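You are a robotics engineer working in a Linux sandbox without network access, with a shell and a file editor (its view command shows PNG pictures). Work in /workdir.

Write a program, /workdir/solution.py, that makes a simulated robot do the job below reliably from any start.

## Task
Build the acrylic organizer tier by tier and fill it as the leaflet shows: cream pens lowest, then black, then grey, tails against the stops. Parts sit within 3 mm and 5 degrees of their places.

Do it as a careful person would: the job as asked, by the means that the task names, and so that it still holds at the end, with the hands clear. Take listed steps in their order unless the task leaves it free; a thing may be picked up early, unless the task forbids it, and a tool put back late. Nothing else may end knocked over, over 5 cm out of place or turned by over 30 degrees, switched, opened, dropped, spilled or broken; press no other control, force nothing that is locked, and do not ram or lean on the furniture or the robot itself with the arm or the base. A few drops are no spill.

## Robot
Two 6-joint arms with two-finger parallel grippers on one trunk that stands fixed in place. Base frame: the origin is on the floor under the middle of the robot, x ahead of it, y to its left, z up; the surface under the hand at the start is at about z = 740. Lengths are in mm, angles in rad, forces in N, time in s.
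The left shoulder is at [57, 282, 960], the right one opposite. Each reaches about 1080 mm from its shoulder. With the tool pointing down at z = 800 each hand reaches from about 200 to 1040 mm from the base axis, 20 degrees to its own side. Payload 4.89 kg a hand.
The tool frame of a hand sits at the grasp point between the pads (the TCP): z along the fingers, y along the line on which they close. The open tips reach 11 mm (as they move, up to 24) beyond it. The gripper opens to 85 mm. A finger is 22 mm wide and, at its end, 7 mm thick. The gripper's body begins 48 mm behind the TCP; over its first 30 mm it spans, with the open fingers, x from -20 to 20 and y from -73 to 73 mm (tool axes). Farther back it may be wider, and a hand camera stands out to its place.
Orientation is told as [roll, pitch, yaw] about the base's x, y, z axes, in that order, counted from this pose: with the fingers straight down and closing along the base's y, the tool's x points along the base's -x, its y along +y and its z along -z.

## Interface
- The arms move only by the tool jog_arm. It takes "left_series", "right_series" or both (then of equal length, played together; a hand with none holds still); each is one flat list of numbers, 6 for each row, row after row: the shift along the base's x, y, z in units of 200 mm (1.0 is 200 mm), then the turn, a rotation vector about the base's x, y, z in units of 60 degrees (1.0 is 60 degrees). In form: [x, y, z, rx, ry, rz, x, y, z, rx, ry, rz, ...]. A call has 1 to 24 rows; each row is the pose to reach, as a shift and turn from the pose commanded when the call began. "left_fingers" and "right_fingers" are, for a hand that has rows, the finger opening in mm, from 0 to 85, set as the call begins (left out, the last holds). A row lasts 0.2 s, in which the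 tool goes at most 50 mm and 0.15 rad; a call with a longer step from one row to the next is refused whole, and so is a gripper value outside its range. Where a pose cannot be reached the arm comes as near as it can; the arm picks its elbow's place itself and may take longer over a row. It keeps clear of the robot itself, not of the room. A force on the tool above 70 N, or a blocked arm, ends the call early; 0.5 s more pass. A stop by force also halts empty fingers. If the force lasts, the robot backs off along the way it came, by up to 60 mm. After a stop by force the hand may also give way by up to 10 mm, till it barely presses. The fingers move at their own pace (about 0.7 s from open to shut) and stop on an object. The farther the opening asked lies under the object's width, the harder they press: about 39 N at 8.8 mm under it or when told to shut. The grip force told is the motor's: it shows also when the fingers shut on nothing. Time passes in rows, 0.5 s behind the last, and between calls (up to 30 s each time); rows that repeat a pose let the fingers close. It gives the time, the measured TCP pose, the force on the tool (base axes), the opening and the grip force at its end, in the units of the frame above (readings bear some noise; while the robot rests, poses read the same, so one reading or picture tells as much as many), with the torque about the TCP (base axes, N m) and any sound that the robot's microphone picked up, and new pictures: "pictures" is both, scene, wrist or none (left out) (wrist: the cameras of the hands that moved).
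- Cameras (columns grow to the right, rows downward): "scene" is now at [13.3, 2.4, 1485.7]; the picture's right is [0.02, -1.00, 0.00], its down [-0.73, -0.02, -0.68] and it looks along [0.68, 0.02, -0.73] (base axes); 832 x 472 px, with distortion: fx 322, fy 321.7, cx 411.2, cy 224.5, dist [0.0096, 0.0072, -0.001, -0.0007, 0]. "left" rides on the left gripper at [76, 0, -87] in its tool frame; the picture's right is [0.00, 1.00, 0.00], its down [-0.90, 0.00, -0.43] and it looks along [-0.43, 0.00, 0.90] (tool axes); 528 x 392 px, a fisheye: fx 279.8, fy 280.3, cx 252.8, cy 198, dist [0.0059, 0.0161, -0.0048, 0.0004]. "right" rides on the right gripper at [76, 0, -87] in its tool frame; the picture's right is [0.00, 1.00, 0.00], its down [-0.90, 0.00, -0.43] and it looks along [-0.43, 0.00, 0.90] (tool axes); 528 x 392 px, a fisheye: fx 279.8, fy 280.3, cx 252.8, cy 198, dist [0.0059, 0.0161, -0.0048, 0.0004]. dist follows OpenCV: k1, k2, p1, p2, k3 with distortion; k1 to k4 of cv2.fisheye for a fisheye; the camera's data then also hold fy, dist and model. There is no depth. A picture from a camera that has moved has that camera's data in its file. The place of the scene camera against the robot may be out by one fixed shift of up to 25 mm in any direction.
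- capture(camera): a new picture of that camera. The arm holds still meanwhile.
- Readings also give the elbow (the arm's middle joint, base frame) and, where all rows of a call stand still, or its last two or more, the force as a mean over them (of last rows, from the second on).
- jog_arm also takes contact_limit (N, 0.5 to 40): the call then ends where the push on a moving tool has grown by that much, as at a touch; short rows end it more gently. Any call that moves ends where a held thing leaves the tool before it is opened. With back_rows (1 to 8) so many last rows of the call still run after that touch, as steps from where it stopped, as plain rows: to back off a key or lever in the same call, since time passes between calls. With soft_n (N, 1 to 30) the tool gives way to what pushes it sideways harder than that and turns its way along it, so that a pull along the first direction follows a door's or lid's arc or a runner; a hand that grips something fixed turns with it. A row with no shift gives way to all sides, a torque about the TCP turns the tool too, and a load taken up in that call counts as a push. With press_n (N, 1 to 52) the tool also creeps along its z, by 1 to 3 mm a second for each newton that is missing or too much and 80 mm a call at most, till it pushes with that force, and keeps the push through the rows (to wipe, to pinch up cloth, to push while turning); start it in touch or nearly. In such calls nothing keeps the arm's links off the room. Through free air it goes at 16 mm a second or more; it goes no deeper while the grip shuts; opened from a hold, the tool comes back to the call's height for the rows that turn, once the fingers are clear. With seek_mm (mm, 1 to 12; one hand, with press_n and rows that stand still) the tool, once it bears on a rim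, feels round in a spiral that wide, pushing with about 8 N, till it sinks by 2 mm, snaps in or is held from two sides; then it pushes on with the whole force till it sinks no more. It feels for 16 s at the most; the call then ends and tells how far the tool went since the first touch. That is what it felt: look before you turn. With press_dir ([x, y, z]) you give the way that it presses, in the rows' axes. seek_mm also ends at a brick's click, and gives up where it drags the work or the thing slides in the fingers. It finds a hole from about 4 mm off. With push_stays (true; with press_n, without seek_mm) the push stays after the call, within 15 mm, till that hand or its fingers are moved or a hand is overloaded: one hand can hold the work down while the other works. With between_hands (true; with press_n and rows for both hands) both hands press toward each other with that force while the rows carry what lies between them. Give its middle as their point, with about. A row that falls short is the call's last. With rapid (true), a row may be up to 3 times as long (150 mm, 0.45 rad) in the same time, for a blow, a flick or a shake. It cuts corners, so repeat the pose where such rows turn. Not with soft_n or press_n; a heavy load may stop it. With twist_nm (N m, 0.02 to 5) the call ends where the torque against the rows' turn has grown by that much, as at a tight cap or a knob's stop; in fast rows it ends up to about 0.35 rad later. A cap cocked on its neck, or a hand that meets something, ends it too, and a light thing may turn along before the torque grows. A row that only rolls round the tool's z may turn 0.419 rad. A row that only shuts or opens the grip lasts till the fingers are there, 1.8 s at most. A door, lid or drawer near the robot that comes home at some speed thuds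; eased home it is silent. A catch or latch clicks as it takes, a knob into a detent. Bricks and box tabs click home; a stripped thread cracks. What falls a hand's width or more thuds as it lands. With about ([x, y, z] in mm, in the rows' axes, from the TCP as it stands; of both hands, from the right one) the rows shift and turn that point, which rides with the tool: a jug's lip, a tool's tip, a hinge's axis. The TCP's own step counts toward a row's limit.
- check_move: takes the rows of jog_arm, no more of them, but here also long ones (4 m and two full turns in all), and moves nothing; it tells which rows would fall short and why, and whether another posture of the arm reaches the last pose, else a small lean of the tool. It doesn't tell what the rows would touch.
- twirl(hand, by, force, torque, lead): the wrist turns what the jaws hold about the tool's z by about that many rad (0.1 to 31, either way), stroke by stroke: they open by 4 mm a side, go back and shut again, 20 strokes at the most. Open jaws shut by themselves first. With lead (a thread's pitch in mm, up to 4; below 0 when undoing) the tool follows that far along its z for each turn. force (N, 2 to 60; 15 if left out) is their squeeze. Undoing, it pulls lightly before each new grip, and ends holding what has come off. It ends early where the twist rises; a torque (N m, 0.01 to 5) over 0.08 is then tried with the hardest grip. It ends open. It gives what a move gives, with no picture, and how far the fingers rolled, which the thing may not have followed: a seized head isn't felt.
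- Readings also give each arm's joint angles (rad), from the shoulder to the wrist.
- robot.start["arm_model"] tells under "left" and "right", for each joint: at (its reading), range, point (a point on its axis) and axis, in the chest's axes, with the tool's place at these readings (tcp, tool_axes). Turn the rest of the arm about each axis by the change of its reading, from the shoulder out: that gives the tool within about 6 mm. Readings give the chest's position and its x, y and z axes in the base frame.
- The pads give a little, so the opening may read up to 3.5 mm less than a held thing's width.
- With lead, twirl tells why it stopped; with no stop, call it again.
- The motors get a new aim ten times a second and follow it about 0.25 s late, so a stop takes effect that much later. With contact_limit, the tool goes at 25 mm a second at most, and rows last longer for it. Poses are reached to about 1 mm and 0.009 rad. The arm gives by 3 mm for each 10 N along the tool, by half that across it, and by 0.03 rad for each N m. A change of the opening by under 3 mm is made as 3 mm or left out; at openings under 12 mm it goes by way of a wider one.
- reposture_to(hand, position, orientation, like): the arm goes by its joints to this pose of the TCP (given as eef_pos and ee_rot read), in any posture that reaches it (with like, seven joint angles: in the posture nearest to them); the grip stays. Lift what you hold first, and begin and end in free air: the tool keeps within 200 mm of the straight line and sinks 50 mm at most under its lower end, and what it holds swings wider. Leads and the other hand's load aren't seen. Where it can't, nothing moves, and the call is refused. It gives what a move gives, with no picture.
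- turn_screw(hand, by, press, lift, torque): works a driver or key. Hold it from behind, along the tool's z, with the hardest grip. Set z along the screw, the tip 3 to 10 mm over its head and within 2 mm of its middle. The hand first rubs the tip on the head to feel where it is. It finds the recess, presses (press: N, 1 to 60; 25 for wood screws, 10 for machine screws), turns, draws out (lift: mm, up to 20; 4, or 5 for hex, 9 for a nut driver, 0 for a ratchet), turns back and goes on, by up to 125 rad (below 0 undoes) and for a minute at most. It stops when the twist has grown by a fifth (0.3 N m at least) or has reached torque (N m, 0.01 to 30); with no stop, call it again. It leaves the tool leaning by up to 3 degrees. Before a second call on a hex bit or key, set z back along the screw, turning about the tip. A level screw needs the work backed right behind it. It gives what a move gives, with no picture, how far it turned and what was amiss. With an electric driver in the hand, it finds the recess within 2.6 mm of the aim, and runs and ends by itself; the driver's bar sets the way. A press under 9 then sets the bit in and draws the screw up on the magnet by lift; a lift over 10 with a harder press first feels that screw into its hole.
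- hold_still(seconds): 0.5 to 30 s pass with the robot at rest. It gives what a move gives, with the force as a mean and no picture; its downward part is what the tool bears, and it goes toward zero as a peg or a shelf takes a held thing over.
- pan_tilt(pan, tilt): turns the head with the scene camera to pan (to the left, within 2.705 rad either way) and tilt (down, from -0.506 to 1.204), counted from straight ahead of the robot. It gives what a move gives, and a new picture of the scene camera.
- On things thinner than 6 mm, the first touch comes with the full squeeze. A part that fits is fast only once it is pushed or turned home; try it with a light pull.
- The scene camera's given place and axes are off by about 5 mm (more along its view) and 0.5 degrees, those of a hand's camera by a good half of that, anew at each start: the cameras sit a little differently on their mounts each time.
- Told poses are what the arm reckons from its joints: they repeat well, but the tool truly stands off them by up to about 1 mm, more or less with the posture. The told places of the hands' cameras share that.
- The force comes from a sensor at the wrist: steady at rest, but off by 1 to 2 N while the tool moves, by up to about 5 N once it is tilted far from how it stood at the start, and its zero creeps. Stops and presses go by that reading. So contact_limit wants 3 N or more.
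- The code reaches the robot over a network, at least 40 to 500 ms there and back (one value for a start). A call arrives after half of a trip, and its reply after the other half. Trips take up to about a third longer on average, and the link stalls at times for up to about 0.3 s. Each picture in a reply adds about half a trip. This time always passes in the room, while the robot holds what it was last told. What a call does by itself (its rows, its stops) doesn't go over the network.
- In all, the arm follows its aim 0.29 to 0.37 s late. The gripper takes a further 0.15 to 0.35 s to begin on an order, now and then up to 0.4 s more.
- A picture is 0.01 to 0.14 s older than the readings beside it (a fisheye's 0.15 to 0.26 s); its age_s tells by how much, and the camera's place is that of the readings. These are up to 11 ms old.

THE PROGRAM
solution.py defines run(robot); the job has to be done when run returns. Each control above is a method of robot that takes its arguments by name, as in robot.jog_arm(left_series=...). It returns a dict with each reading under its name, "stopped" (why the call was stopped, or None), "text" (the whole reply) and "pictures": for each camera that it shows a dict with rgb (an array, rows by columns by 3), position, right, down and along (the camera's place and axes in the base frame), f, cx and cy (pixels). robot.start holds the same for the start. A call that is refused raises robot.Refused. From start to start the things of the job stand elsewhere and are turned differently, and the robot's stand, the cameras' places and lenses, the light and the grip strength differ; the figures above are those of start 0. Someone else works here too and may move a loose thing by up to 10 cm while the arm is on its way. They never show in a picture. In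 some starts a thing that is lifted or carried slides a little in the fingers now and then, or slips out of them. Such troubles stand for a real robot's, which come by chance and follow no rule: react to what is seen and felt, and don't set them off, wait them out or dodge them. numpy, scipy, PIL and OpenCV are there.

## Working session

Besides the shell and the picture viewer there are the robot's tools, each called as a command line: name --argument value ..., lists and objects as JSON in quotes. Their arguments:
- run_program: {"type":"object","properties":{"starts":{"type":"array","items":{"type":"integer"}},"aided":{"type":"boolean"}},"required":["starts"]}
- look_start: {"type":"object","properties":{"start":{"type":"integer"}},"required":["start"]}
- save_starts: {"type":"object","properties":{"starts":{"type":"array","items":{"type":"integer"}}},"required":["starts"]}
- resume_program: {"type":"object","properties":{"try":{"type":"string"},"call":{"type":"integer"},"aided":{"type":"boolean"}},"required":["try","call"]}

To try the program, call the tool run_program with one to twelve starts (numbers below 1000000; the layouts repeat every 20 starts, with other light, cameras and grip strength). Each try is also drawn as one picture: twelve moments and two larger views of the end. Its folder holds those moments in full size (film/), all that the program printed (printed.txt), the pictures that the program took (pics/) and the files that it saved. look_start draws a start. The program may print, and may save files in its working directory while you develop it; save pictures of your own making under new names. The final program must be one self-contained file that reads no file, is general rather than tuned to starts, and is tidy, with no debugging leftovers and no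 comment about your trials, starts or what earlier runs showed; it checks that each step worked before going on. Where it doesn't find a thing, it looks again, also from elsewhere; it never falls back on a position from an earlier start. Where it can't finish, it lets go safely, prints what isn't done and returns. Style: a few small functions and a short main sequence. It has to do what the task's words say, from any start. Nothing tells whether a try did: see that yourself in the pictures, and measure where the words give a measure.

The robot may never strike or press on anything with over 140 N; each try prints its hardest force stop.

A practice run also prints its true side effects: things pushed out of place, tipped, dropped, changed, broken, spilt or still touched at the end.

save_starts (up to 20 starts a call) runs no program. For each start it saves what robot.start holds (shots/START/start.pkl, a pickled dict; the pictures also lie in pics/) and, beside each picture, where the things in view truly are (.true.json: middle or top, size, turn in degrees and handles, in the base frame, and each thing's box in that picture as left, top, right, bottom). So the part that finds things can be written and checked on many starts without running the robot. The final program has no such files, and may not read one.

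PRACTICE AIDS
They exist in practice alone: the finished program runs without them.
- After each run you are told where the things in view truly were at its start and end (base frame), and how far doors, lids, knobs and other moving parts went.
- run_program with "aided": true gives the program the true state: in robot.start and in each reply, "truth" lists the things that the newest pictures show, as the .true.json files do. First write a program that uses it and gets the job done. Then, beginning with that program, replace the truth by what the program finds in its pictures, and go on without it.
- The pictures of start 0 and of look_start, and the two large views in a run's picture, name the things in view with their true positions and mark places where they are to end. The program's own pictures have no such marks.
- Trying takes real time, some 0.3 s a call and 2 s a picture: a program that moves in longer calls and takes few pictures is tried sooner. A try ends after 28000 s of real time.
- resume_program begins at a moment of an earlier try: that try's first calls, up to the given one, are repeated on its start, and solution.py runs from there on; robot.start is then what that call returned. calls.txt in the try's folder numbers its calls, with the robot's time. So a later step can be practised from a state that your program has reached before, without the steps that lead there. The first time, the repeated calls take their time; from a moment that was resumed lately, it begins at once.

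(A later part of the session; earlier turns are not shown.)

run_program --starts '[200,311,418,526]' --aided true

```text
start 200: the program ran to its end; ended at 1164 s after 617 calls; force stops 0; side effects: none; picture: runs/011_start200/film.png
truly, at the start (base frame, mm): organizer base middle [698.0, 79.0, 760.0], turned -180.0 degrees; sign pen middle [610.0, -243.0, 756.0], turned 92.0 degrees; sign pen middle [762.0, -153.0, 756.0], turned -88.0 degrees; sign pen middle [768.0, -293.0, 756.0], turned 92.0 degrees; sign pen middle [607.0, -187.0, 756.0], turned 92.0 degrees; acrylic riser middle [613.0, 272.0, 769.0], turned -91.0 degrees; acrylic riser middle [749.0, 269.0, 769.0], turned -91.0 degrees; acrylic pen rest middle [616.0, 380.0, 757.0], turned -91.0 degrees; technical pen middle [606.0, -159.0, 756.0], turned 92.0 degrees; technical pen middle [764.0, -209.0, 756.0], turned 92.0 degrees; technical pen middle [611.0, -271.0, 756.0], turned -88.0 degrees; technical pen middle [767.0, -265.0, 756.0], turned 92.0 degrees; acrylic riser middle [612.0, 236.0, 769.0], turned -91.0 degrees; acrylic riser middle [748.0, 233.0, 769.0], turned -91.0 degrees; acrylic pen rest middle [752.0, 377.0, 757.0], turned -91.0 degrees; calligraphy pen middle [609.0, -215.0, 756.0], turned 92.0 degrees
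truly, at the end (base frame, mm): organizer base middle [699.0, 80.0, 760.0], turned 180.0 degrees; sign pen middle [686.0, 99.0, 776.0], turned 0.0 degrees; sign pen middle [712.0, 99.0, 776.0], turned 0.0 degrees; sign pen middle [659.0, 99.0, 776.0], turned 0.0 degrees; sign pen middle [738.0, 99.0, 776.0], turned 0.0 degrees; acrylic riser middle [629.0, 81.0, 825.0], turned -1.0 degrees; acrylic riser middle [769.0, 78.0, 825.0], turned -1.0 degrees; acrylic pen rest middle [699.0, 80.0, 851.0], turned 179.0 degrees; technical pen middle [738.0, 99.0, 818.0], turned -3.0 degrees; technical pen middle [712.0, 98.0, 818.0], turned -2.0 degrees; technical pen middle [660.0, 99.0, 818.0], turned 0.0 degrees; technical pen middle [686.0, 99.0, 818.0], turned 1.0 degrees; acrylic riser middle [769.0, 79.0, 783.0], turned -1.0 degrees; acrylic riser middle [629.0, 80.0, 783.0], turned 0.0 degrees; acrylic pen rest middle [699.0, 79.0, 809.0], turned 179.0 degrees; calligraphy pen middle [739.0, 98.0, 860.0], turned 1.0 degrees

start 311: the program ran to its end; ended at 1059 s after 623 calls; force stops 0; side effects: none; picture: runs/011_start311/film.png
truly, at the start (base frame, mm): organizer base middle [571.0, 57.0, 760.0], turned 119.0 degrees; sign pen middle [470.0, -189.0, 756.0], turned 89.0 degrees; sign pen middle [627.0, -108.0, 756.0], turned -91.0 degrees; sign pen middle [625.0, -248.0, 756.0], turned 89.0 degrees; sign pen middle [470.0, -133.0, 756.0], turned 89.0 degrees; acrylic riser middle [473.0, 320.0, 769.0], turned -93.0 degrees; acrylic riser middle [609.0, 314.0, 769.0], turned -93.0 degrees; acrylic pen rest middle [478.0, 428.0, 757.0], turned -93.0 degrees; technical pen middle [471.0, -105.0, 756.0], turned 89.0 degrees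; technical pen middle [626.0, -164.0, 756.0], turned 89.0 degrees; technical pen middle [469.0, -217.0, 756.0], turned -91.0 degrees; technical pen middle [625.0, -220.0, 756.0], turned 89.0 degrees; acrylic riser middle [472.0, 284.0, 769.0], turned -93.0 degrees; acrylic riser middle [607.0, 278.0, 769.0], turned -93.0 degrees; acrylic pen rest middle [614.0, 422.0, 757.0], turned -93.0 degrees; calligraphy pen middle [470.0, -161.0, 756.0], turned 89.0 degrees
truly, at the end (base frame, mm): organizer base middle [572.0, 56.0, 760.0], turned 119.0 degrees; sign pen middle [583.0, 76.0, 776.0], turned -62.0 degrees; sign pen middle [596.0, 54.0, 777.0], turned -61.0 degrees; sign pen middle [571.0, 100.0, 777.0], turned -61.0 degrees; sign pen middle [607.0, 30.0, 776.0], turned -61.0 degrees; acrylic riser middle [539.0, 117.0, 825.0], turned -61.0 degrees; acrylic riser middle [539.0, 117.0, 783.0], turned -61.0 degrees; acrylic pen rest middle [573.0, 55.0, 851.0], turned 119.0 degrees; technical pen middle [610.0, 31.0, 819.0], turned -60.0 degrees; technical pen middle [597.0, 54.0, 819.0], turned -63.0 degrees; technical pen middle [571.0, 99.0, 818.0], turned -62.0 degrees; technical pen middle [584.0, 76.0, 818.0], turned -59.0 degrees; acrylic riser middle [607.0, -6.0, 825.0], turned -61.0 degrees; acrylic riser middle [606.0, -5.0, 783.0], turned -61.0 degrees; acrylic pen rest middle [573.0, 55.0, 809.0], turned 119.0 degrees; calligraphy pen middle [609.0, 30.0, 861.0], turned -58.0 degrees

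start 418: the program ran to its end; ended at 1494 s after 856 calls; force stops 0; side effects: none; picture: runs/011_start418/film.png
truly, at the start (base frame, mm): organizer base middle [695.0, 167.0, 760.0], turned 149.0 degrees; sign pen middle [549.0, -123.0, 756.0], turned 90.0 degrees; sign pen middle [705.0, -41.0, 756.0], turned -90.0 degrees; sign pen middle [704.0, -181.0, 756.0], turned 90.0 degrees; sign pen middle [549.0, -67.0, 756.0], turned 90.0 degrees; acrylic riser middle [556.0, 417.0, 769.0], turned -94.0 degrees; acrylic riser middle [692.0, 409.0, 769.0], turned -94.0 degrees; acrylic pen rest middle [563.0, 525.0, 757.0], turned -94.0 degrees; technical pen middle [549.0, -39.0, 756.0], turned 90.0 degrees; technical pen middle [705.0, -97.0, 756.0], turned 90.0 degrees; technical pen middle [549.0, -151.0, 756.0], turned -90.0 degrees; technical pen middle [705.0, -153.0, 756.0], turned 90.0 degrees; acrylic riser middle [554.0, 381.0, 769.0], turned -94.0 degrees; acrylic riser middle [690.0, 373.0, 769.0], turned -94.0 degrees; acrylic pen rest middle [699.0, 516.0, 757.0], turned -94.0 degrees; calligraphy pen middle [549.0, -95.0, 756.0], turned 90.0 degrees
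truly, at the end (base frame, mm): organizer base middle [693.0, 167.0, 760.0], turned 150.0 degrees; sign pen middle [669.0, 203.0, 776.0], turned -31.0 degrees; sign pen middle [737.0, 164.0, 776.0], turned -29.0 degrees; sign pen middle [692.0, 190.0, 776.0], turned -28.0 degrees; sign pen middle [714.0, 177.0, 776.0], turned -29.0 degrees; acrylic riser middle [633.0, 203.0, 825.0], turned -30.0 degrees; acrylic riser middle [632.0, 202.0, 783.0], turned -30.0 degrees; acrylic pen rest middle [693.0, 167.0, 851.0], turned 149.0 degrees; technical pen middle [715.0, 177.0, 818.0], turned -27.0 degrees; technical pen middle [737.0, 164.0, 818.0], turned -32.0 degrees; technical pen middle [670.0, 204.0, 819.0], turned -28.0 degrees; technical pen middle [692.0, 190.0, 818.0], turned -27.0 degrees; acrylic riser middle [754.0, 132.0, 825.0], turned -30.0 degrees; acrylic riser middle [754.0, 132.0, 783.0], turned -30.0 degrees; acrylic pen rest middle [693.0, 167.0, 809.0], turned 150.0 degrees; calligraphy pen middle [691.0, 190.0, 860.0], turned -29.0 degrees

start 526: the program ran to its end; ended at 1245 s after 598 calls; force stops 0; side effects: none; picture: runs/011_start526/film.png
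truly, at the start (base frame, mm): organizer base middle [568.0, 161.0, 760.0], turned -90.0 degrees; sign pen middle [498.0, -148.0, 756.0], turned 90.0 degrees; sign pen middle [654.0, -63.0, 756.0], turned -90.0 degrees; sign pen middle [655.0, -203.0, 756.0], turned 90.0 degrees; sign pen middle [498.0, -92.0, 756.0], turned 90.0 degrees; acrylic riser middle [527.0, 367.0, 769.0], turned -90.0 degrees; acrylic riser middle [663.0, 367.0, 769.0], turned -90.0 degrees; acrylic pen rest middle [527.0, 475.0, 757.0], turned -90.0 degrees; technical pen middle [498.0, -64.0, 756.0], turned 90.0 degrees; technical pen middle [654.0, -119.0, 756.0], turned 90.0 degrees; technical pen middle [499.0, -176.0, 756.0], turned -90.0 degrees; technical pen middle [655.0, -175.0, 756.0], turned 90.0 degrees; acrylic riser middle [527.0, 331.0, 769.0], turned -90.0 degrees; acrylic riser middle [663.0, 331.0, 769.0], turned -90.0 degrees; acrylic pen rest middle [663.0, 475.0, 757.0], turned -90.0 degrees; calligraphy pen middle [498.0, -120.0, 756.0], turned 90.0 degrees
truly, at the end (base frame, mm): organizer base middle [568.0, 162.0, 760.0], turned -90.0 degrees; sign pen middle [548.0, 175.0, 777.0], turned 91.0 degrees; sign pen middle [548.0, 149.0, 777.0], turned 91.0 degrees; sign pen middle [548.0, 123.0, 777.0], turned 90.0 degrees; sign pen middle [549.0, 201.0, 776.0], turned 90.0 degrees; acrylic riser middle [567.0, 223.0, 826.0], turned -90.0 degrees; acrylic riser middle [568.0, 91.0, 825.0], turned -90.0 degrees; acrylic pen rest middle [585.0, 282.0, 808.0], turned -86.0 degrees; technical pen middle [549.0, 199.0, 819.0], turned 89.0 degrees; technical pen middle [548.0, 173.0, 819.0], turned 96.0 degrees; technical pen middle [549.0, 147.0, 819.0], turned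 90.0 degrees; technical pen middle [548.0, 121.0, 819.0], turned 86.0 degrees; acrylic riser middle [567.0, 231.0, 783.0], turned -90.0 degrees; acrylic riser middle [568.0, 91.0, 783.0], turned -90.0 degrees; acrylic pen rest middle [568.0, 161.0, 809.0], turned -90.0 degrees; calligraphy pen middle [498.0, -120.0, 756.0], turned 90.0 degrees
Stopped: no loose acrylic pen rest was found.
Not done: acrylic pen rest at [ 0.  0. 98.] on the base.
```

```bash
cd /workdir; for s in 200 311 418; do echo == $s; grep "!!!\|DBGERR\|END\|CALIB\|STOP\|NOTE" runs/011_start$s/log.txt | cut -c1-230 | head -30; done; echo == 526;  grep -A400 "STEP 11" runs/011_start526/log.txt | cut -c1-200 | head -70
```

```text
== 200
  11    28 CALIB left 697.1 79.6 740.0 0.0 -0.0 179.7 | -1.8 -1.2 -0.6 -0.4 -0.2 0.7
  21    69 CALIB right 697.5 78.2 740.0 0.0 0.0 -179.7 | 2.0 -1.3 1.3 -0.1 0.2 -0.2
 617  1164 END real 674
== 311
  11    26 CALIB left 570.4 58.3 740.0 0.0 -0.0 119.0 | 1.0 -0.6 4.8 0.0 0.5 -0.3
  21    65 CALIB right 569.8 56.1 740.0 0.0 0.0 119.0 | -2.0 4.1 3.8 0.1 -0.2 0.1
 262   479   inhand v 75 76 -0.3 0.2 -1.1 -0.0 1.2 0.0 0.65 | 0.3 -0.1 -1.7 0.0 2.3 0.0 0.53 | px 2.5 true [([-0.2, -1.0, 2.4], 83)] !!!SLID 0.7 -0.0 -0.6 -0.0 1.0 -0.0
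 410   707    STOP touch [579.4, 59.6, 860.0] 74.8 [-0.4, -0.3, 0.2]
 439   756   inhand v 125 126 0.4 -0.2 -2.4 -0.0 -0.3 -0.1 0.66 | 1.4 -0.2 -1.0 0.0 -1.4 0.0 0.78 | px 3.3 true [([0.2, -0.5, 0.8], 79)] !!!SLID 1.0 0.0 1.4 0.0 -1.1 -0.0
 558   950   !!!SITS NOT 18 rail 0.0 -1.6 -3.4 -0.4 0.1 0.1 [0.79, 0.82]
 592  1013   !!!REJECT 509.1 11.0 842.3 -0.0 0.0 27.7
 623  1059 END real 667
== 418
  11    27 CALIB left 694.7 168.1 740.0 0.0 0.0 149.3 | 1.2 0.1 -1.7 0.0 -0.2 0.2
  21    68 CALIB right 695.0 165.8 740.0 0.0 -0.0 148.9 | -4.6 -0.8 -1.4 0.1 -0.1 0.3
  44   136    STOP touch [687.8, 657.9, 774.9] 12.2 [0.7, -0.2, 0.7]
 183   386    STOP touch [755.4, 131.6, 802.2] 12.2 [0.4, -0.3, 0.9]
 425   786    STOP touch [700.7, 174.7, 860.2] 74.9 [0.3, 0.0, -0.6]
 563  1023   inhand v 158 159 -0.1 0.5 1.8 0.1 -0.4 0.1 0.83 | 0.8 0.2 -1.4 0.0 2.0 -0.0 0.74 | px 2.7 true [] !!!SLID 0.8 -0.0 -3.2 0.0 2.4 0.0
 565  1026    STOP touch [756.6, 133.0, 888.0] 12.2 [0.3, 0.1, -0.4]
 568  1030    STOP touch [754.2, 133.2, 886.9] 12.2 [0.4, 0.4, 0.5]
 617  1092   !!!SEAT FAILED 1.9 -1.2 15.3 0.1 0.2 0.0 12.2 stops 18
 646  1142    STOP touch [756.1, 132.0, 879.4] 12.2 [0.0, 0.4, 1.1]
 671  1189   inhand v 172 173 -0.1 0.3 3.1 0.0 0.1 0.0 0.89 | 1.4 -0.1 -2.2 -0.0 0.7 0.0 0.78 | px 4.8 true [] !!!SLID 1.4 0.0 -5.3 0.0 0.6 0.0
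 673  1191    STOP touch [635.2, 201.6, 888.6] 12.2 [-0.1, -0.2, 1.1]
 676  1195    STOP touch [634.2, 201.7, 888.7] 12.2 [0.4, -0.6, 0.9]
 725  1258   !!!SEAT FAILED 0.9 -1.9 15.0 -0.5 -0.2 -0.3 12.2 stops 18
 758  1334   inhand v 179 180 -0.5 0.3 3.2 0.1 0.2 0.0 0.89 | 0.4 0.1 -0.9 0.0 -0.1 -0.0 0.71 | px 4.9 true [] !!!SLID 1.0 0.0 -4.1 -0.0 -0.3 0.0
 760  1337    STOP touch [633.4, 203.0, 880.4] 12.2 [0.7, 0.1, 0.2]
 763  1341    STOP touch [632.2, 203.4, 880.4] 12.2 [0.7, 0.1, 0.5]
 812  1400   !!!SEAT FAILED 2.2 -1.9 15.5 0.1 -0.4 0.4 12.2 stops 18
 847  1480    STOP touch [633.2, 203.5, 879.4] 12.2 [0.7, 0.4, 0.5]
 856  1494 END real 909
== 526
 386   790 STEP 11 acrylic riser real 479
 390   799   loose v 110 l  [(526, 367, 743, 0.75), (662, 366, 743, 0.73)]
 394   807   survey l v [111, 112] 567.9 162.8 740.2 0.0 -0.0 -89.7 [0.56, 0.59]
 399   818   tri v [113, 114] 526.9 367.9 744.0 0.2 -0.0 89.7 [0.73, 0.87]
 404   826   pick l 12.0 -0.5 0.0 43.9 180.0 0.0 90.0
 408   832       TRUTH acrylic riser [567.0, 233.0, 850.0] -90.0 0
 408   832   inhand v 115 116 0.3 1.0 -0.0 0.3 -0.5 0.1 0.81 | 0.4 0.9 2.7 0.3 -0.1 0.2 0.8 | px 4.5 true [([0.0, 0.6, 21.7], 0)] !!!SLID 0.0 -0.0 2.7 -0.0 0.3 0.0
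 408   832   hover 478 0.42
 410   836   seat -0.5 1.2 0.0 0.1 -0.2 -0.1 12.0 stops 0
 415   843       TRUTH acrylic riser [567.0, 232.0, 825.0] -90.0 0
 417   845   survey l v [117, 118] 568.0 162.7 740.2 0.0 -0.0 -89.7 [0.54, 0.57]
 417   845   sits 11 riser -0.4 -0.9 -0.4 -0.0 -0.0 -0.3 [0.74, 0.65]
 417   845 STEP 12 acrylic riser real 506
 419   849   loose v 119 l  [(662, 366, 744, 0.7)]
 424   862   tri v [120, 121] 662.6 367.7 744.2 0.2 0.2 89.8 [0.77, 0.87]
 429   871   pick l 12.0 0.3 0.0 44.3 180.0 -0.2 90.0
 433   877       TRUTH acrylic riser [569.0, 92.0, 848.0] -90.0 0
 433   877   inhand v 122 123 -0.4 0.9 0.4 0.3 -0.6 0.1 0.83 | 0.9 0.5 0.5 0.1 -0.5 0.1 0.58 | px 3.4 true [([-0.6, -0.4, 20.0], 0)] !!!SLID 1.3 -0.0 0.1 0.0 0.2 -0.0
 433   877   hover 422 0.37
 435   881    STOP touch [569.0, 92.0, 849.8] 12.0 [0.5, 0.0, 1.0]
 438   886    STOP touch [569.1, 92.2, 856.0] 12.0 [-0.1, -0.3, -1.0]
 487   956   !!!SEAT FAILED -1.7 2.3 14.8 0.0 -0.0 -0.5 12.0 stops 18
 493   968   set_down 662.6 367.7 744.2 0.2 0.2 89.8
 498   974   survey l v [124, 125] 567.7 162.5 740.2 0.0 -0.0 -89.9 [0.55, 0.57]
 498   974   sits 11 riser -0.4 -0.9 -0.3 0.0 0.1 -0.3 [0.73, 0.67]
 498   974 STEP 12 acrylic riser real 569
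 500   977   loose v 126 l  [(663, 368, 744, 0.74)]
 505   990   tri v [127, 128] 664.0 368.8 744.2 0.1 0.1 89.6 [0.81, 0.87]
 510   999   pick l 12.0 0.1 0.0 44.1 -180.0 -0.1 90.0
 514  1005       TRUTH acrylic riser [568.0, 92.0, 853.0] -90.0 1
 514  1005   inhand v 129 130 -0.3 1.0 0.4 0.3 -0.7 0.2 0.83 | -0.2 0.8 0.3 0.2 -0.4 0.2 0.78 | px 0.5 true [([-0.2, -0.2, 24.8], 1)] 
 514  1005   hover 420 0.35
 516  1010   seat -0.3 0.6 0.1 0.1 0.4 -0.2 12.0 stops 0
 521  1017       TRUTH acrylic riser [568.0, 92.0, 825.0] -90.0 0
 523  1019   survey l v [131, 132] 567.4 162.9 740.2 0.0 -0.0 -90.0 [0.53, 0.55]
 523  1019   sits 12 riser 0.2 -0.4 -0.5 -0.0 -0.5 -0.3 [0.72, 0.8]
 523  1019 STEP 13 acrylic pen rest real 594
 525  1022   loose v 133 l  [(526, 475, 743, 0.54)]
 530  1033   tri v [134, 135] 526.9 475.8 744.1 -0.2 0.3 -90.2 [0.66, 0.66]
 535  1042   pick l 74.8 -0.2 8.6 22.2 179.8 -0.4 -180.0
 537  1046    STOP !!!stopped in row 8 (left hand): the held thing left the tool; the commanded pose is now the measured one [550.7, 231.8, 895.2] 26.4 [-0.2, 0.2, -0.2]
 537  1046   !!!SEAT FAILED -68.5 -7.9 34.8 0.0 0.1 -0.1 26.4 stops 1
 539  1048       TRUTH acrylic riser [567.0, 223.0, 826.0] -90.0 17
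 539  1048       TRUTH acrylic pen rest [585.0, 282.0, 808.0] -86.0 43
 539  1048       TRUTH technical pen [549.0, 147.0, 819.0] 90.0 82
 541  1050   survey l v [137, 138] 568.1 160.5 740.2 0.0 -0.0 -90.0 [0.47, 0.52]
 541  1050   sits 12 riser -1.0 -0.6 -0.0 -0.1 -0.3 0.0 [0.8, 0.81]
 541  1050 STEP 13 acrylic pen rest real 611
 543  1054   loose v 139 l astray []
 545  1059   loose v 140 l astray []
 547  1066   loose v 141 l astray [(470, -115, 744, 0.3)]
 552  1080   survey r v [142, 143] 566.9 160.1 740.3 0.0 -0.0 -89.7 [0.6, 0.56]
 554  1085   !!!REJECT 470.6 -115.3 744.0 -0.0 0.0 90.3
 558  1096   loose v 145 l astray []
 560  1104   loose v 146 l astray []
 562  1111   loose v 147 l astray []
 564  1120   loose v 148 l astray []
 566  1129   loose v 149 l astray []
 568  1136   loose v 150 l astray []
 570  1144   loose v 151 l astray []
 572  1155   loose v 152 l astray []
 574  1162   loose v 153 l astray []
 576  1170   loose v 154 l astray []
 579  1181   loose v 155 r astray []
 581  1189   loose v 156 r astray [(472, -120, 744, 0.33)]
 585  1200   survey r v [157, 158] 566.8 160.0 740.3 0.0 -0.0 -89.7 [0.59, 0.57]
 587  1204   !!!REJECT 473.0 -120.3 744.0 -0.0 -0.0 90.5
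 589  1209   loose v 160 r astray []
 591  1216   loose v 161 r astray []
 593  1223   loose v 162 r astray [(470, -112, 744, 0.3)]
```

View /workdir/runs/011_start526/film.png

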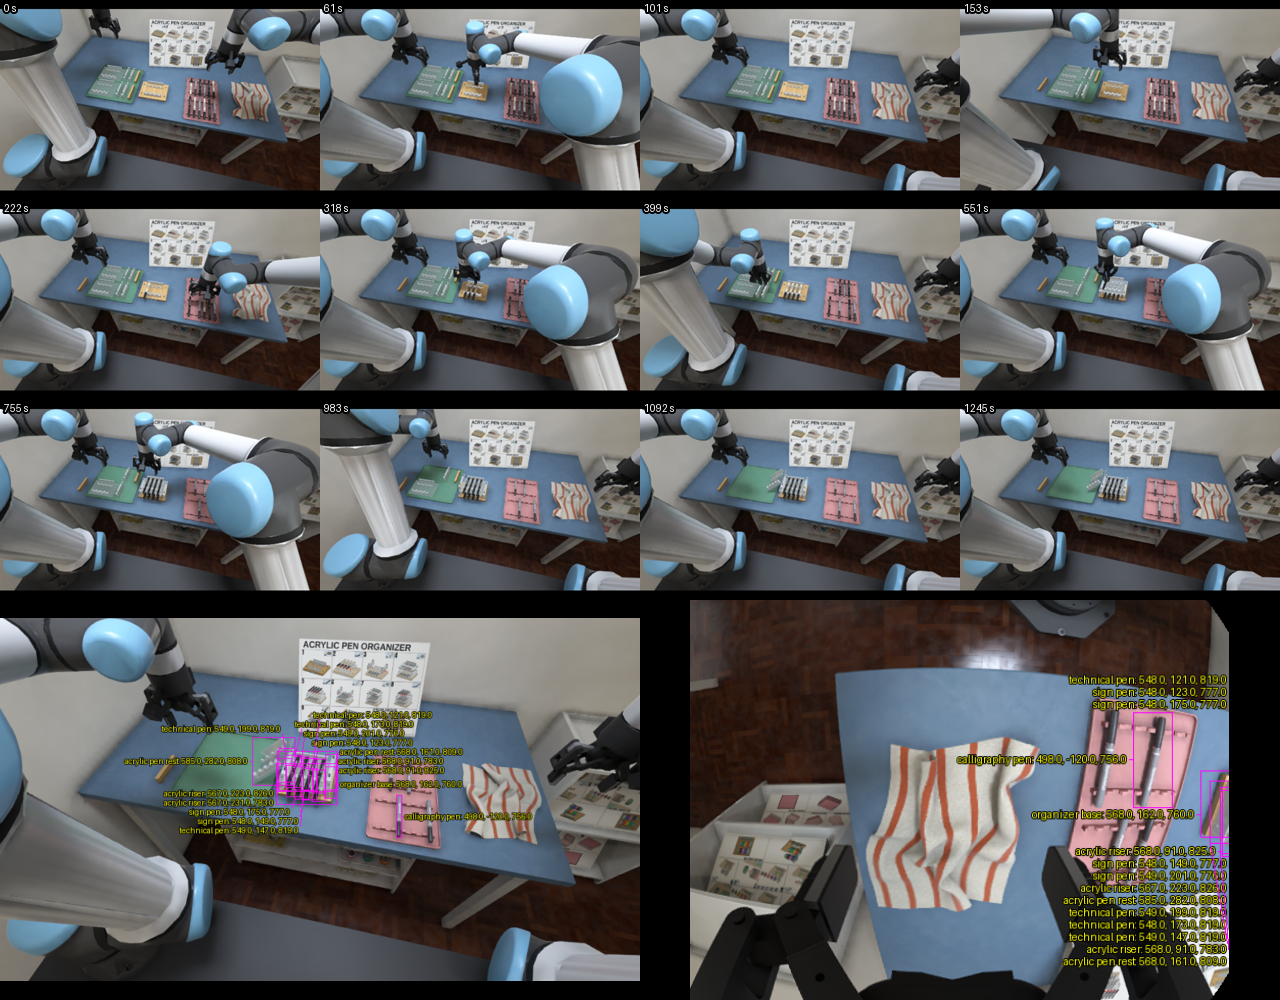

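```bash
cd /workdir && for s in 526 418 311 200; do echo == $s; grep "STEP\|inhand" runs/011_start$s/log.txt | sed 's/.*STEP \([0-9]*\) \([a-z]*\) \([a-z ]*\) real.*/\1 \3/; s/.*inhand v \([0-9]* [0-9]*\).*px/   v \1 px/' | paste -sd' ' | sed 's/\] \([0-9]\)/]\n\1/g; s/\]  \([0-9]\)/]\n\1/g' | cut -c1-250 | awk -v s=$s 's==526 || /SLID/'; done; grep "inhand" runs/011_start*/log.txt | sed 's/.*px \([0-9.]*\) .*/\1/' | sort -n | tr '\n' ' '; grep "hover" runs/011_start*/log.txt | awk '{print $(NF-1)":"$NF}' | tr '\n' ' '
```

```text
== 526
0 pen    v 22 23 px 0.4 true [([-0.1, 1.0, 0.5], 82)]
1 pen    v 29 30 px 0.2 true [([0.3, 1.4, -0.3], 82)]
2 pen    v 36 37 px 2.3 true [([-0.4, 0.7, 1.3], 82)]
3 pen    v 43 44 px 0.4 true [([-0.2, 0.9, 0.7], 81)]
4 riser    v 52 53 px 0.7 true [([0.1, 0.3, 25.6], 0)]
5 riser    v 59 60 px 0.3 true [([0.5, -0.5, 24.8], 1)]
6 pen rest    v 66 67 px 0.3 true [([1.1, 0.7, 12.0], 0)]
7 pen    v 75 76 px 0.3 true [([-0.3, 0.9, 1.0], 82)]
8 pen    v 82 83 px 0.4 true [([0.1, 1.7, -0.2], 82)]
9 pen    v 89 90 px 1.0 true [([-0.2, 0.6, -0.1], 82)]
10 pen    v 96 97 px 0.3 true [([-0.1, 0.6, 0.3], 83)]
9 pen    v 106 107 px 0.9 true [([-0.2, 2.2, -0.0], 82)]
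11 riser    v 115 116 px 4.5 true [([0.0, 0.6, 21.7], 0)] !!!SLID 0.0 -0.0 2.7 -0.0 0.3 0.0 12 riser    v 122 123 px 3.4 true [([-0.6, -0.4, 20.0], 0)] !!!SLID 1.3 -0.0 0.1 0.0 0.2 -0.0 12 riser    v 129 130 px 0.5 true [([-0.2, -0.2, 24.8], 1)]
13 pen rest 13 pen rest
== 418
18 rail    v 158 159 px 2.7 true [] !!!SLID 0.8 -0.0 -3.2 0.0 2.4 0.0 18 rail    v 165 166 px 0.3 true []
19 rail    v 172 173 px 4.8 true [] !!!SLID 1.4 0.0 -5.3 0.0 0.6 0.0 19 rail    v 179 180 px 4.9 true [] !!!SLID 1.0 0.0 -4.1 -0.0 -0.3 0.0 19 rail    v 186 187 px 0.5 true [] 
== 311
8 pen    v 75 76 px 2.5 true [([-0.2, -1.0, 2.4], 83)] !!!SLID 0.7 -0.0 -0.6 -0.0 1.0 -0.0 9 pen    v 84 85 px 0.8 true [([-2.0, -0.1, -0.0], 83)]
14 pen    v 125 126 px 3.3 true [([0.2, -0.5, 0.8], 79)] !!!SLID 1.0 0.0 1.4 0.0 -1.1 -0.0 15 pen    v 132 133 px 1.9 true []
== 200
0.2 0.2 0.2 0.2 0.2 0.2 0.2 0.2 0.3 0.3 0.3 0.3 0.3 0.3 0.3 0.3 0.3 0.3 0.4 0.4 0.4 0.4 0.4 0.4 0.4 0.4 0.4 0.4 0.4 0.5 0.5 0.5 0.5 0.5 0.5 0.5 0.6 0.6 0.6 0.6 0.6 0.6 0.6 0.6 0.7 0.7 0.7 0.8 0.8 0.8 0.8 0.8 0.8 0.9 0.9 0.9 0.9 1.0 1.0 1.0 1.0 1.1 1.1 1.2 1.2 1.3 1.4 1.6 1.9 2.0 2.2 2.3 2.5 2.7 3.3 3.4 4.5 4.8 4.9 472:0.73 677:0.8 391:0.62 374:0.47 599:0.6 557:0.6 492:0.44 454:0.58 403:0.61 373:0.5 573:0.65 542:0.54 506:0.47 479:0.28 460:0.6 406:0.56 603:0.72 377:0.45 470:0.33 426:0.42 714:0.79 679:0.77 636:0.8 370:0.49 581:0.69 527:0.62 503:0.5 672:0.69 610:0.75 389:0.48 546:0.68 545:0.62 510:0.55 492:0.3 671:0.73 637:0.73 572:0.74 371:0.29 509:0.5 482:0.64 483:0.52 468:0.75 397:0.71 370:0.64 357:0.53 591:0.67 537:0.65 505:0.48 461:0.49 396:0.55 352:0.51 569:0.65 545:0.52 516:0.56 494:0.38 460:0.63 634:0.73 357:0.55 347:0.34 537:0.62 531:0.58 423:0.49 415:0.38 420:0.56 472:0.77 415:0.73 646:0.76 375:0.47 489:0.53 451:0.54 487:0.5 457:0.71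 406:0.64 609:0.73 361:0.45 398:0.43 478:0.42 422:0.37 420:0.35 
```

```bash
cd /workdir && ls && wc -l src/*.py dbg.py && cat src/a_geometry.py src/b_parts.py
```

```text
c1.py
c2.py
d1.py
dbg.py
g1.py
g2.pkl
g2.py
geo.py
lib.py
mk.sh
mont.py
mot.py
o1.py
o10.py
o11.py
o12.py
o13.py
o14.py
o15.py
o16.py
o17.py
o18.py
o19.py
o2.py
o3.py
o4.py
o5.py
o6.py
o7.py
o8.py
o9.py
off.py
pc.pkl
pens.pkl
pics
proto.py
runs
rv.py
shots
smoke.py
solution.py
src
start0
t1.py
t2.py
t3.py
v
   76 src/a_geometry.py
   80 src/b_parts.py
  274 src/c_vision.py
   82 src/d_hand.py
  412 src/e_job.py
   86 dbg.py
 1010 total
"""Builds the three-tier acrylic pen organizer and fills it as the leaflet shows.

Poses are 4x4 matrices, lengths mm, angles degrees. The parts are found and measured
by fitting their edges to the pictures of the hand cameras.
"""
from dataclasses import dataclass

import cv2
import numpy as np
from numpy.linalg import inv, norm
from scipy.spatial.transform import Rotation


# ---------------------------------------------------------------- geometry

def pose(x=0., y=0., z=0., yaw=0., pitch=0., roll=0.):
    T = np.eye(4)
    T[:3, :3] = Rotation.from_euler('xyz', [roll, pitch, yaw], degrees=True).as_matrix()
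    T[:3, 3] = x, y, z
    return T


def from_vector(v):
    """The pose given by a shift and a rotation vector (rad)."""
    T = pose(*v[:3])
    T[:3, :3] = Rotation.from_rotvec(v[3:]).as_matrix()
    return T


def to_vector(T):
    return np.r_[T[:3, 3], Rotation.from_matrix(T[:3, :3]).as_rotvec()]


def apply(T, points):
    return points @ T[:3, :3].T + T[:3, 3]


def unit(v):
    return v / (norm(v, axis=-1, keepdims=True) + 1e-9)


def wrap(angle):
    return (angle + 180) % 360 - 180


def yaw_of(T):
    return np.degrees(np.arctan2(-T[0, 1], T[1, 1]))


def level(T):
    """T with its tilt taken out."""
    return pose(*T[:3, 3], yaw_of(T))


def raised(T, by):
    return pose(z=by) @ T


def at_height(T, z):
    return raised(T, z - T[2, 3])


def apart(A, B):
    """Distance and angle between two poses."""
    v = to_vector(inv(A) @ B)
    return norm(v[:3]), np.degrees(norm(v[3:]))


def grid(*axes):
    return np.stack(np.meshgrid(*axes, indexing='ij'), -1).reshape(-1, len(axes)).astype(float)


SAME, HALF_TURN, DOWN = pose(), pose(yaw=180), pose(pitch=180)
X, Y, Z = np.eye(3)


# ---------------------------------------------------------------- the parts
# A part's origin is the middle of its underside (of a pen: of its axis); y points to
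# the stop wall or the pen's tail. An edge sample holds its place, its direction, the
# normals of the two faces that meet there and, on the side of a rod, the rod's radius.

TABLE, BOARD, TIER, PLATE = 740, 18, 42, 4
NOTCHES, SIDES = (-39, -13, 13, 39), (-70, 70)


def line(a, b, n1=0 * X, n2=0 * X, radius=0):
    length = norm(b - a)
    steps = np.linspace(1.5, length - 1.5, max(2, int(length / 2.5))) if length > 4 else []
    return [np.r_[a + unit(b - a) * s, unit(b - a), n1, n2, radius] for s in steps]


def rod(a, b, radius, rim):
    """A cylinder whose ends are rounded off by rim."""
    axis = unit(b - a)
    around = [np.cos(t) * X + np.sin(t) * np.cross(axis, X) for t in np.radians(range(0, 360, 20))]
    ends = [np.r_[end + n * (radius - rim), np.cross(n, axis), n, out, 0]
            for end, out in ((a, -axis), (b, axis)) for n in around]
    return line(a, b, radius=radius) + line(a, b, radius=-radius) + ends


def prism(outline, y0, y1):
    """An outline in x and z, drawn out along y."""
    a = np.array([(x, y0, z) for x, z in outline], float)
    b, depth = np.roll(a, -1, 0), (y1 - y0) * Y
    n = unit(np.cross(Y, b - a))
    return [sample for i in range(len(a)) for sample in line(a[i], b[i], n[i], -Y)
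            + line(a[i] + depth, b[i] + depth, n[i], Y) + line(a[i], a[i] + depth, n[i], n[i - 1])]


def block(x, y0, y1, z0, z1):
    return prism([(-x, z0), (x, z0), (x, z1), (-x, z1)], y0, y1)


def comb(y0, y1, z, floor):
    notch = [(9.5, 8), (6.5, 5), (6.5, 0), (-6.5, 0), (-6.5, 5), (-9.5, 8)]
    teeth = [(x + dx, z + floor + dz) for x in NOTCHES[::-1] for dx, dz in notch]
    return prism([(-52, z), (52, z), (52, z + floor + 8), *teeth, (-52, z + floor + 8)], y0, y1)


def pins(x, z0, z1):
    return [s for y in (-36, 36) for s in rod(np.array([x, y, z0]), np.array([x, y, z1]), 3, .3)]


def deck(x, y, z):
    """Edges and boxes of a plate that bears the two combs and the stop wall."""
    plate = [sample for sample in block(x, -y, y, 0, z) if sample[2] > z - .1]
    edges = plate + comb(-46.1, -34.1, z, 15) + comb(22.9, 28.9, z, 5.9) + block(52, 50, 56, z, z + 21.9)
    return np.array(edges), [((-52, y0, z), (52, y1, z + h)) for y0, y1, h in ((-46, -34, 15), (23, 29, 6), (50, 56, 22))]


def bar(height, extra=()):
    return np.array([*block(6, -52, 52, 0, height), *extra]), [((-6, -52, 0), (6, 52, height))]


@dataclass(eq=False)
class Shape:
    name: str
    edges: np.ndarray
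    boxes: list = ()            # solid stuff, which hides what lies behind it
    top: tuple = ()             # half width, half length and height of the outline from above
    grasp: tuple = ()           # the TCP's x, y, z and yaw
    width: float = 12           # what the fingers close on

    @property
    def slim(self):
        return self.top[0] < 10


BASE = Shape('base', *deck(83.6, 62.9, 17.3), (83.6, 62.9, 17.3))
REST = Shape('pen rest', *deck(79, 56, 3.1), (79, 56, 3.1), (0, -8.6, 20.3, 0), 75)
RISER = Shape('riser', *bar(37.5, pins(0, 37.5, 49)), (6, 52, 37.5), (0, 0, 44, 90))
RAIL = Shape('rail', *bar(23.5), (6, 52, 23.5), (0, 0, 35, 90))
PEN = Shape('pen', np.array(rod(-68.8 * Y, 68.8 * Y, 5.9, .5)), [((-4, -69, -4), (4, 69, 4))],
            (6, 69, 0), (0, 8, 18, 90))
```

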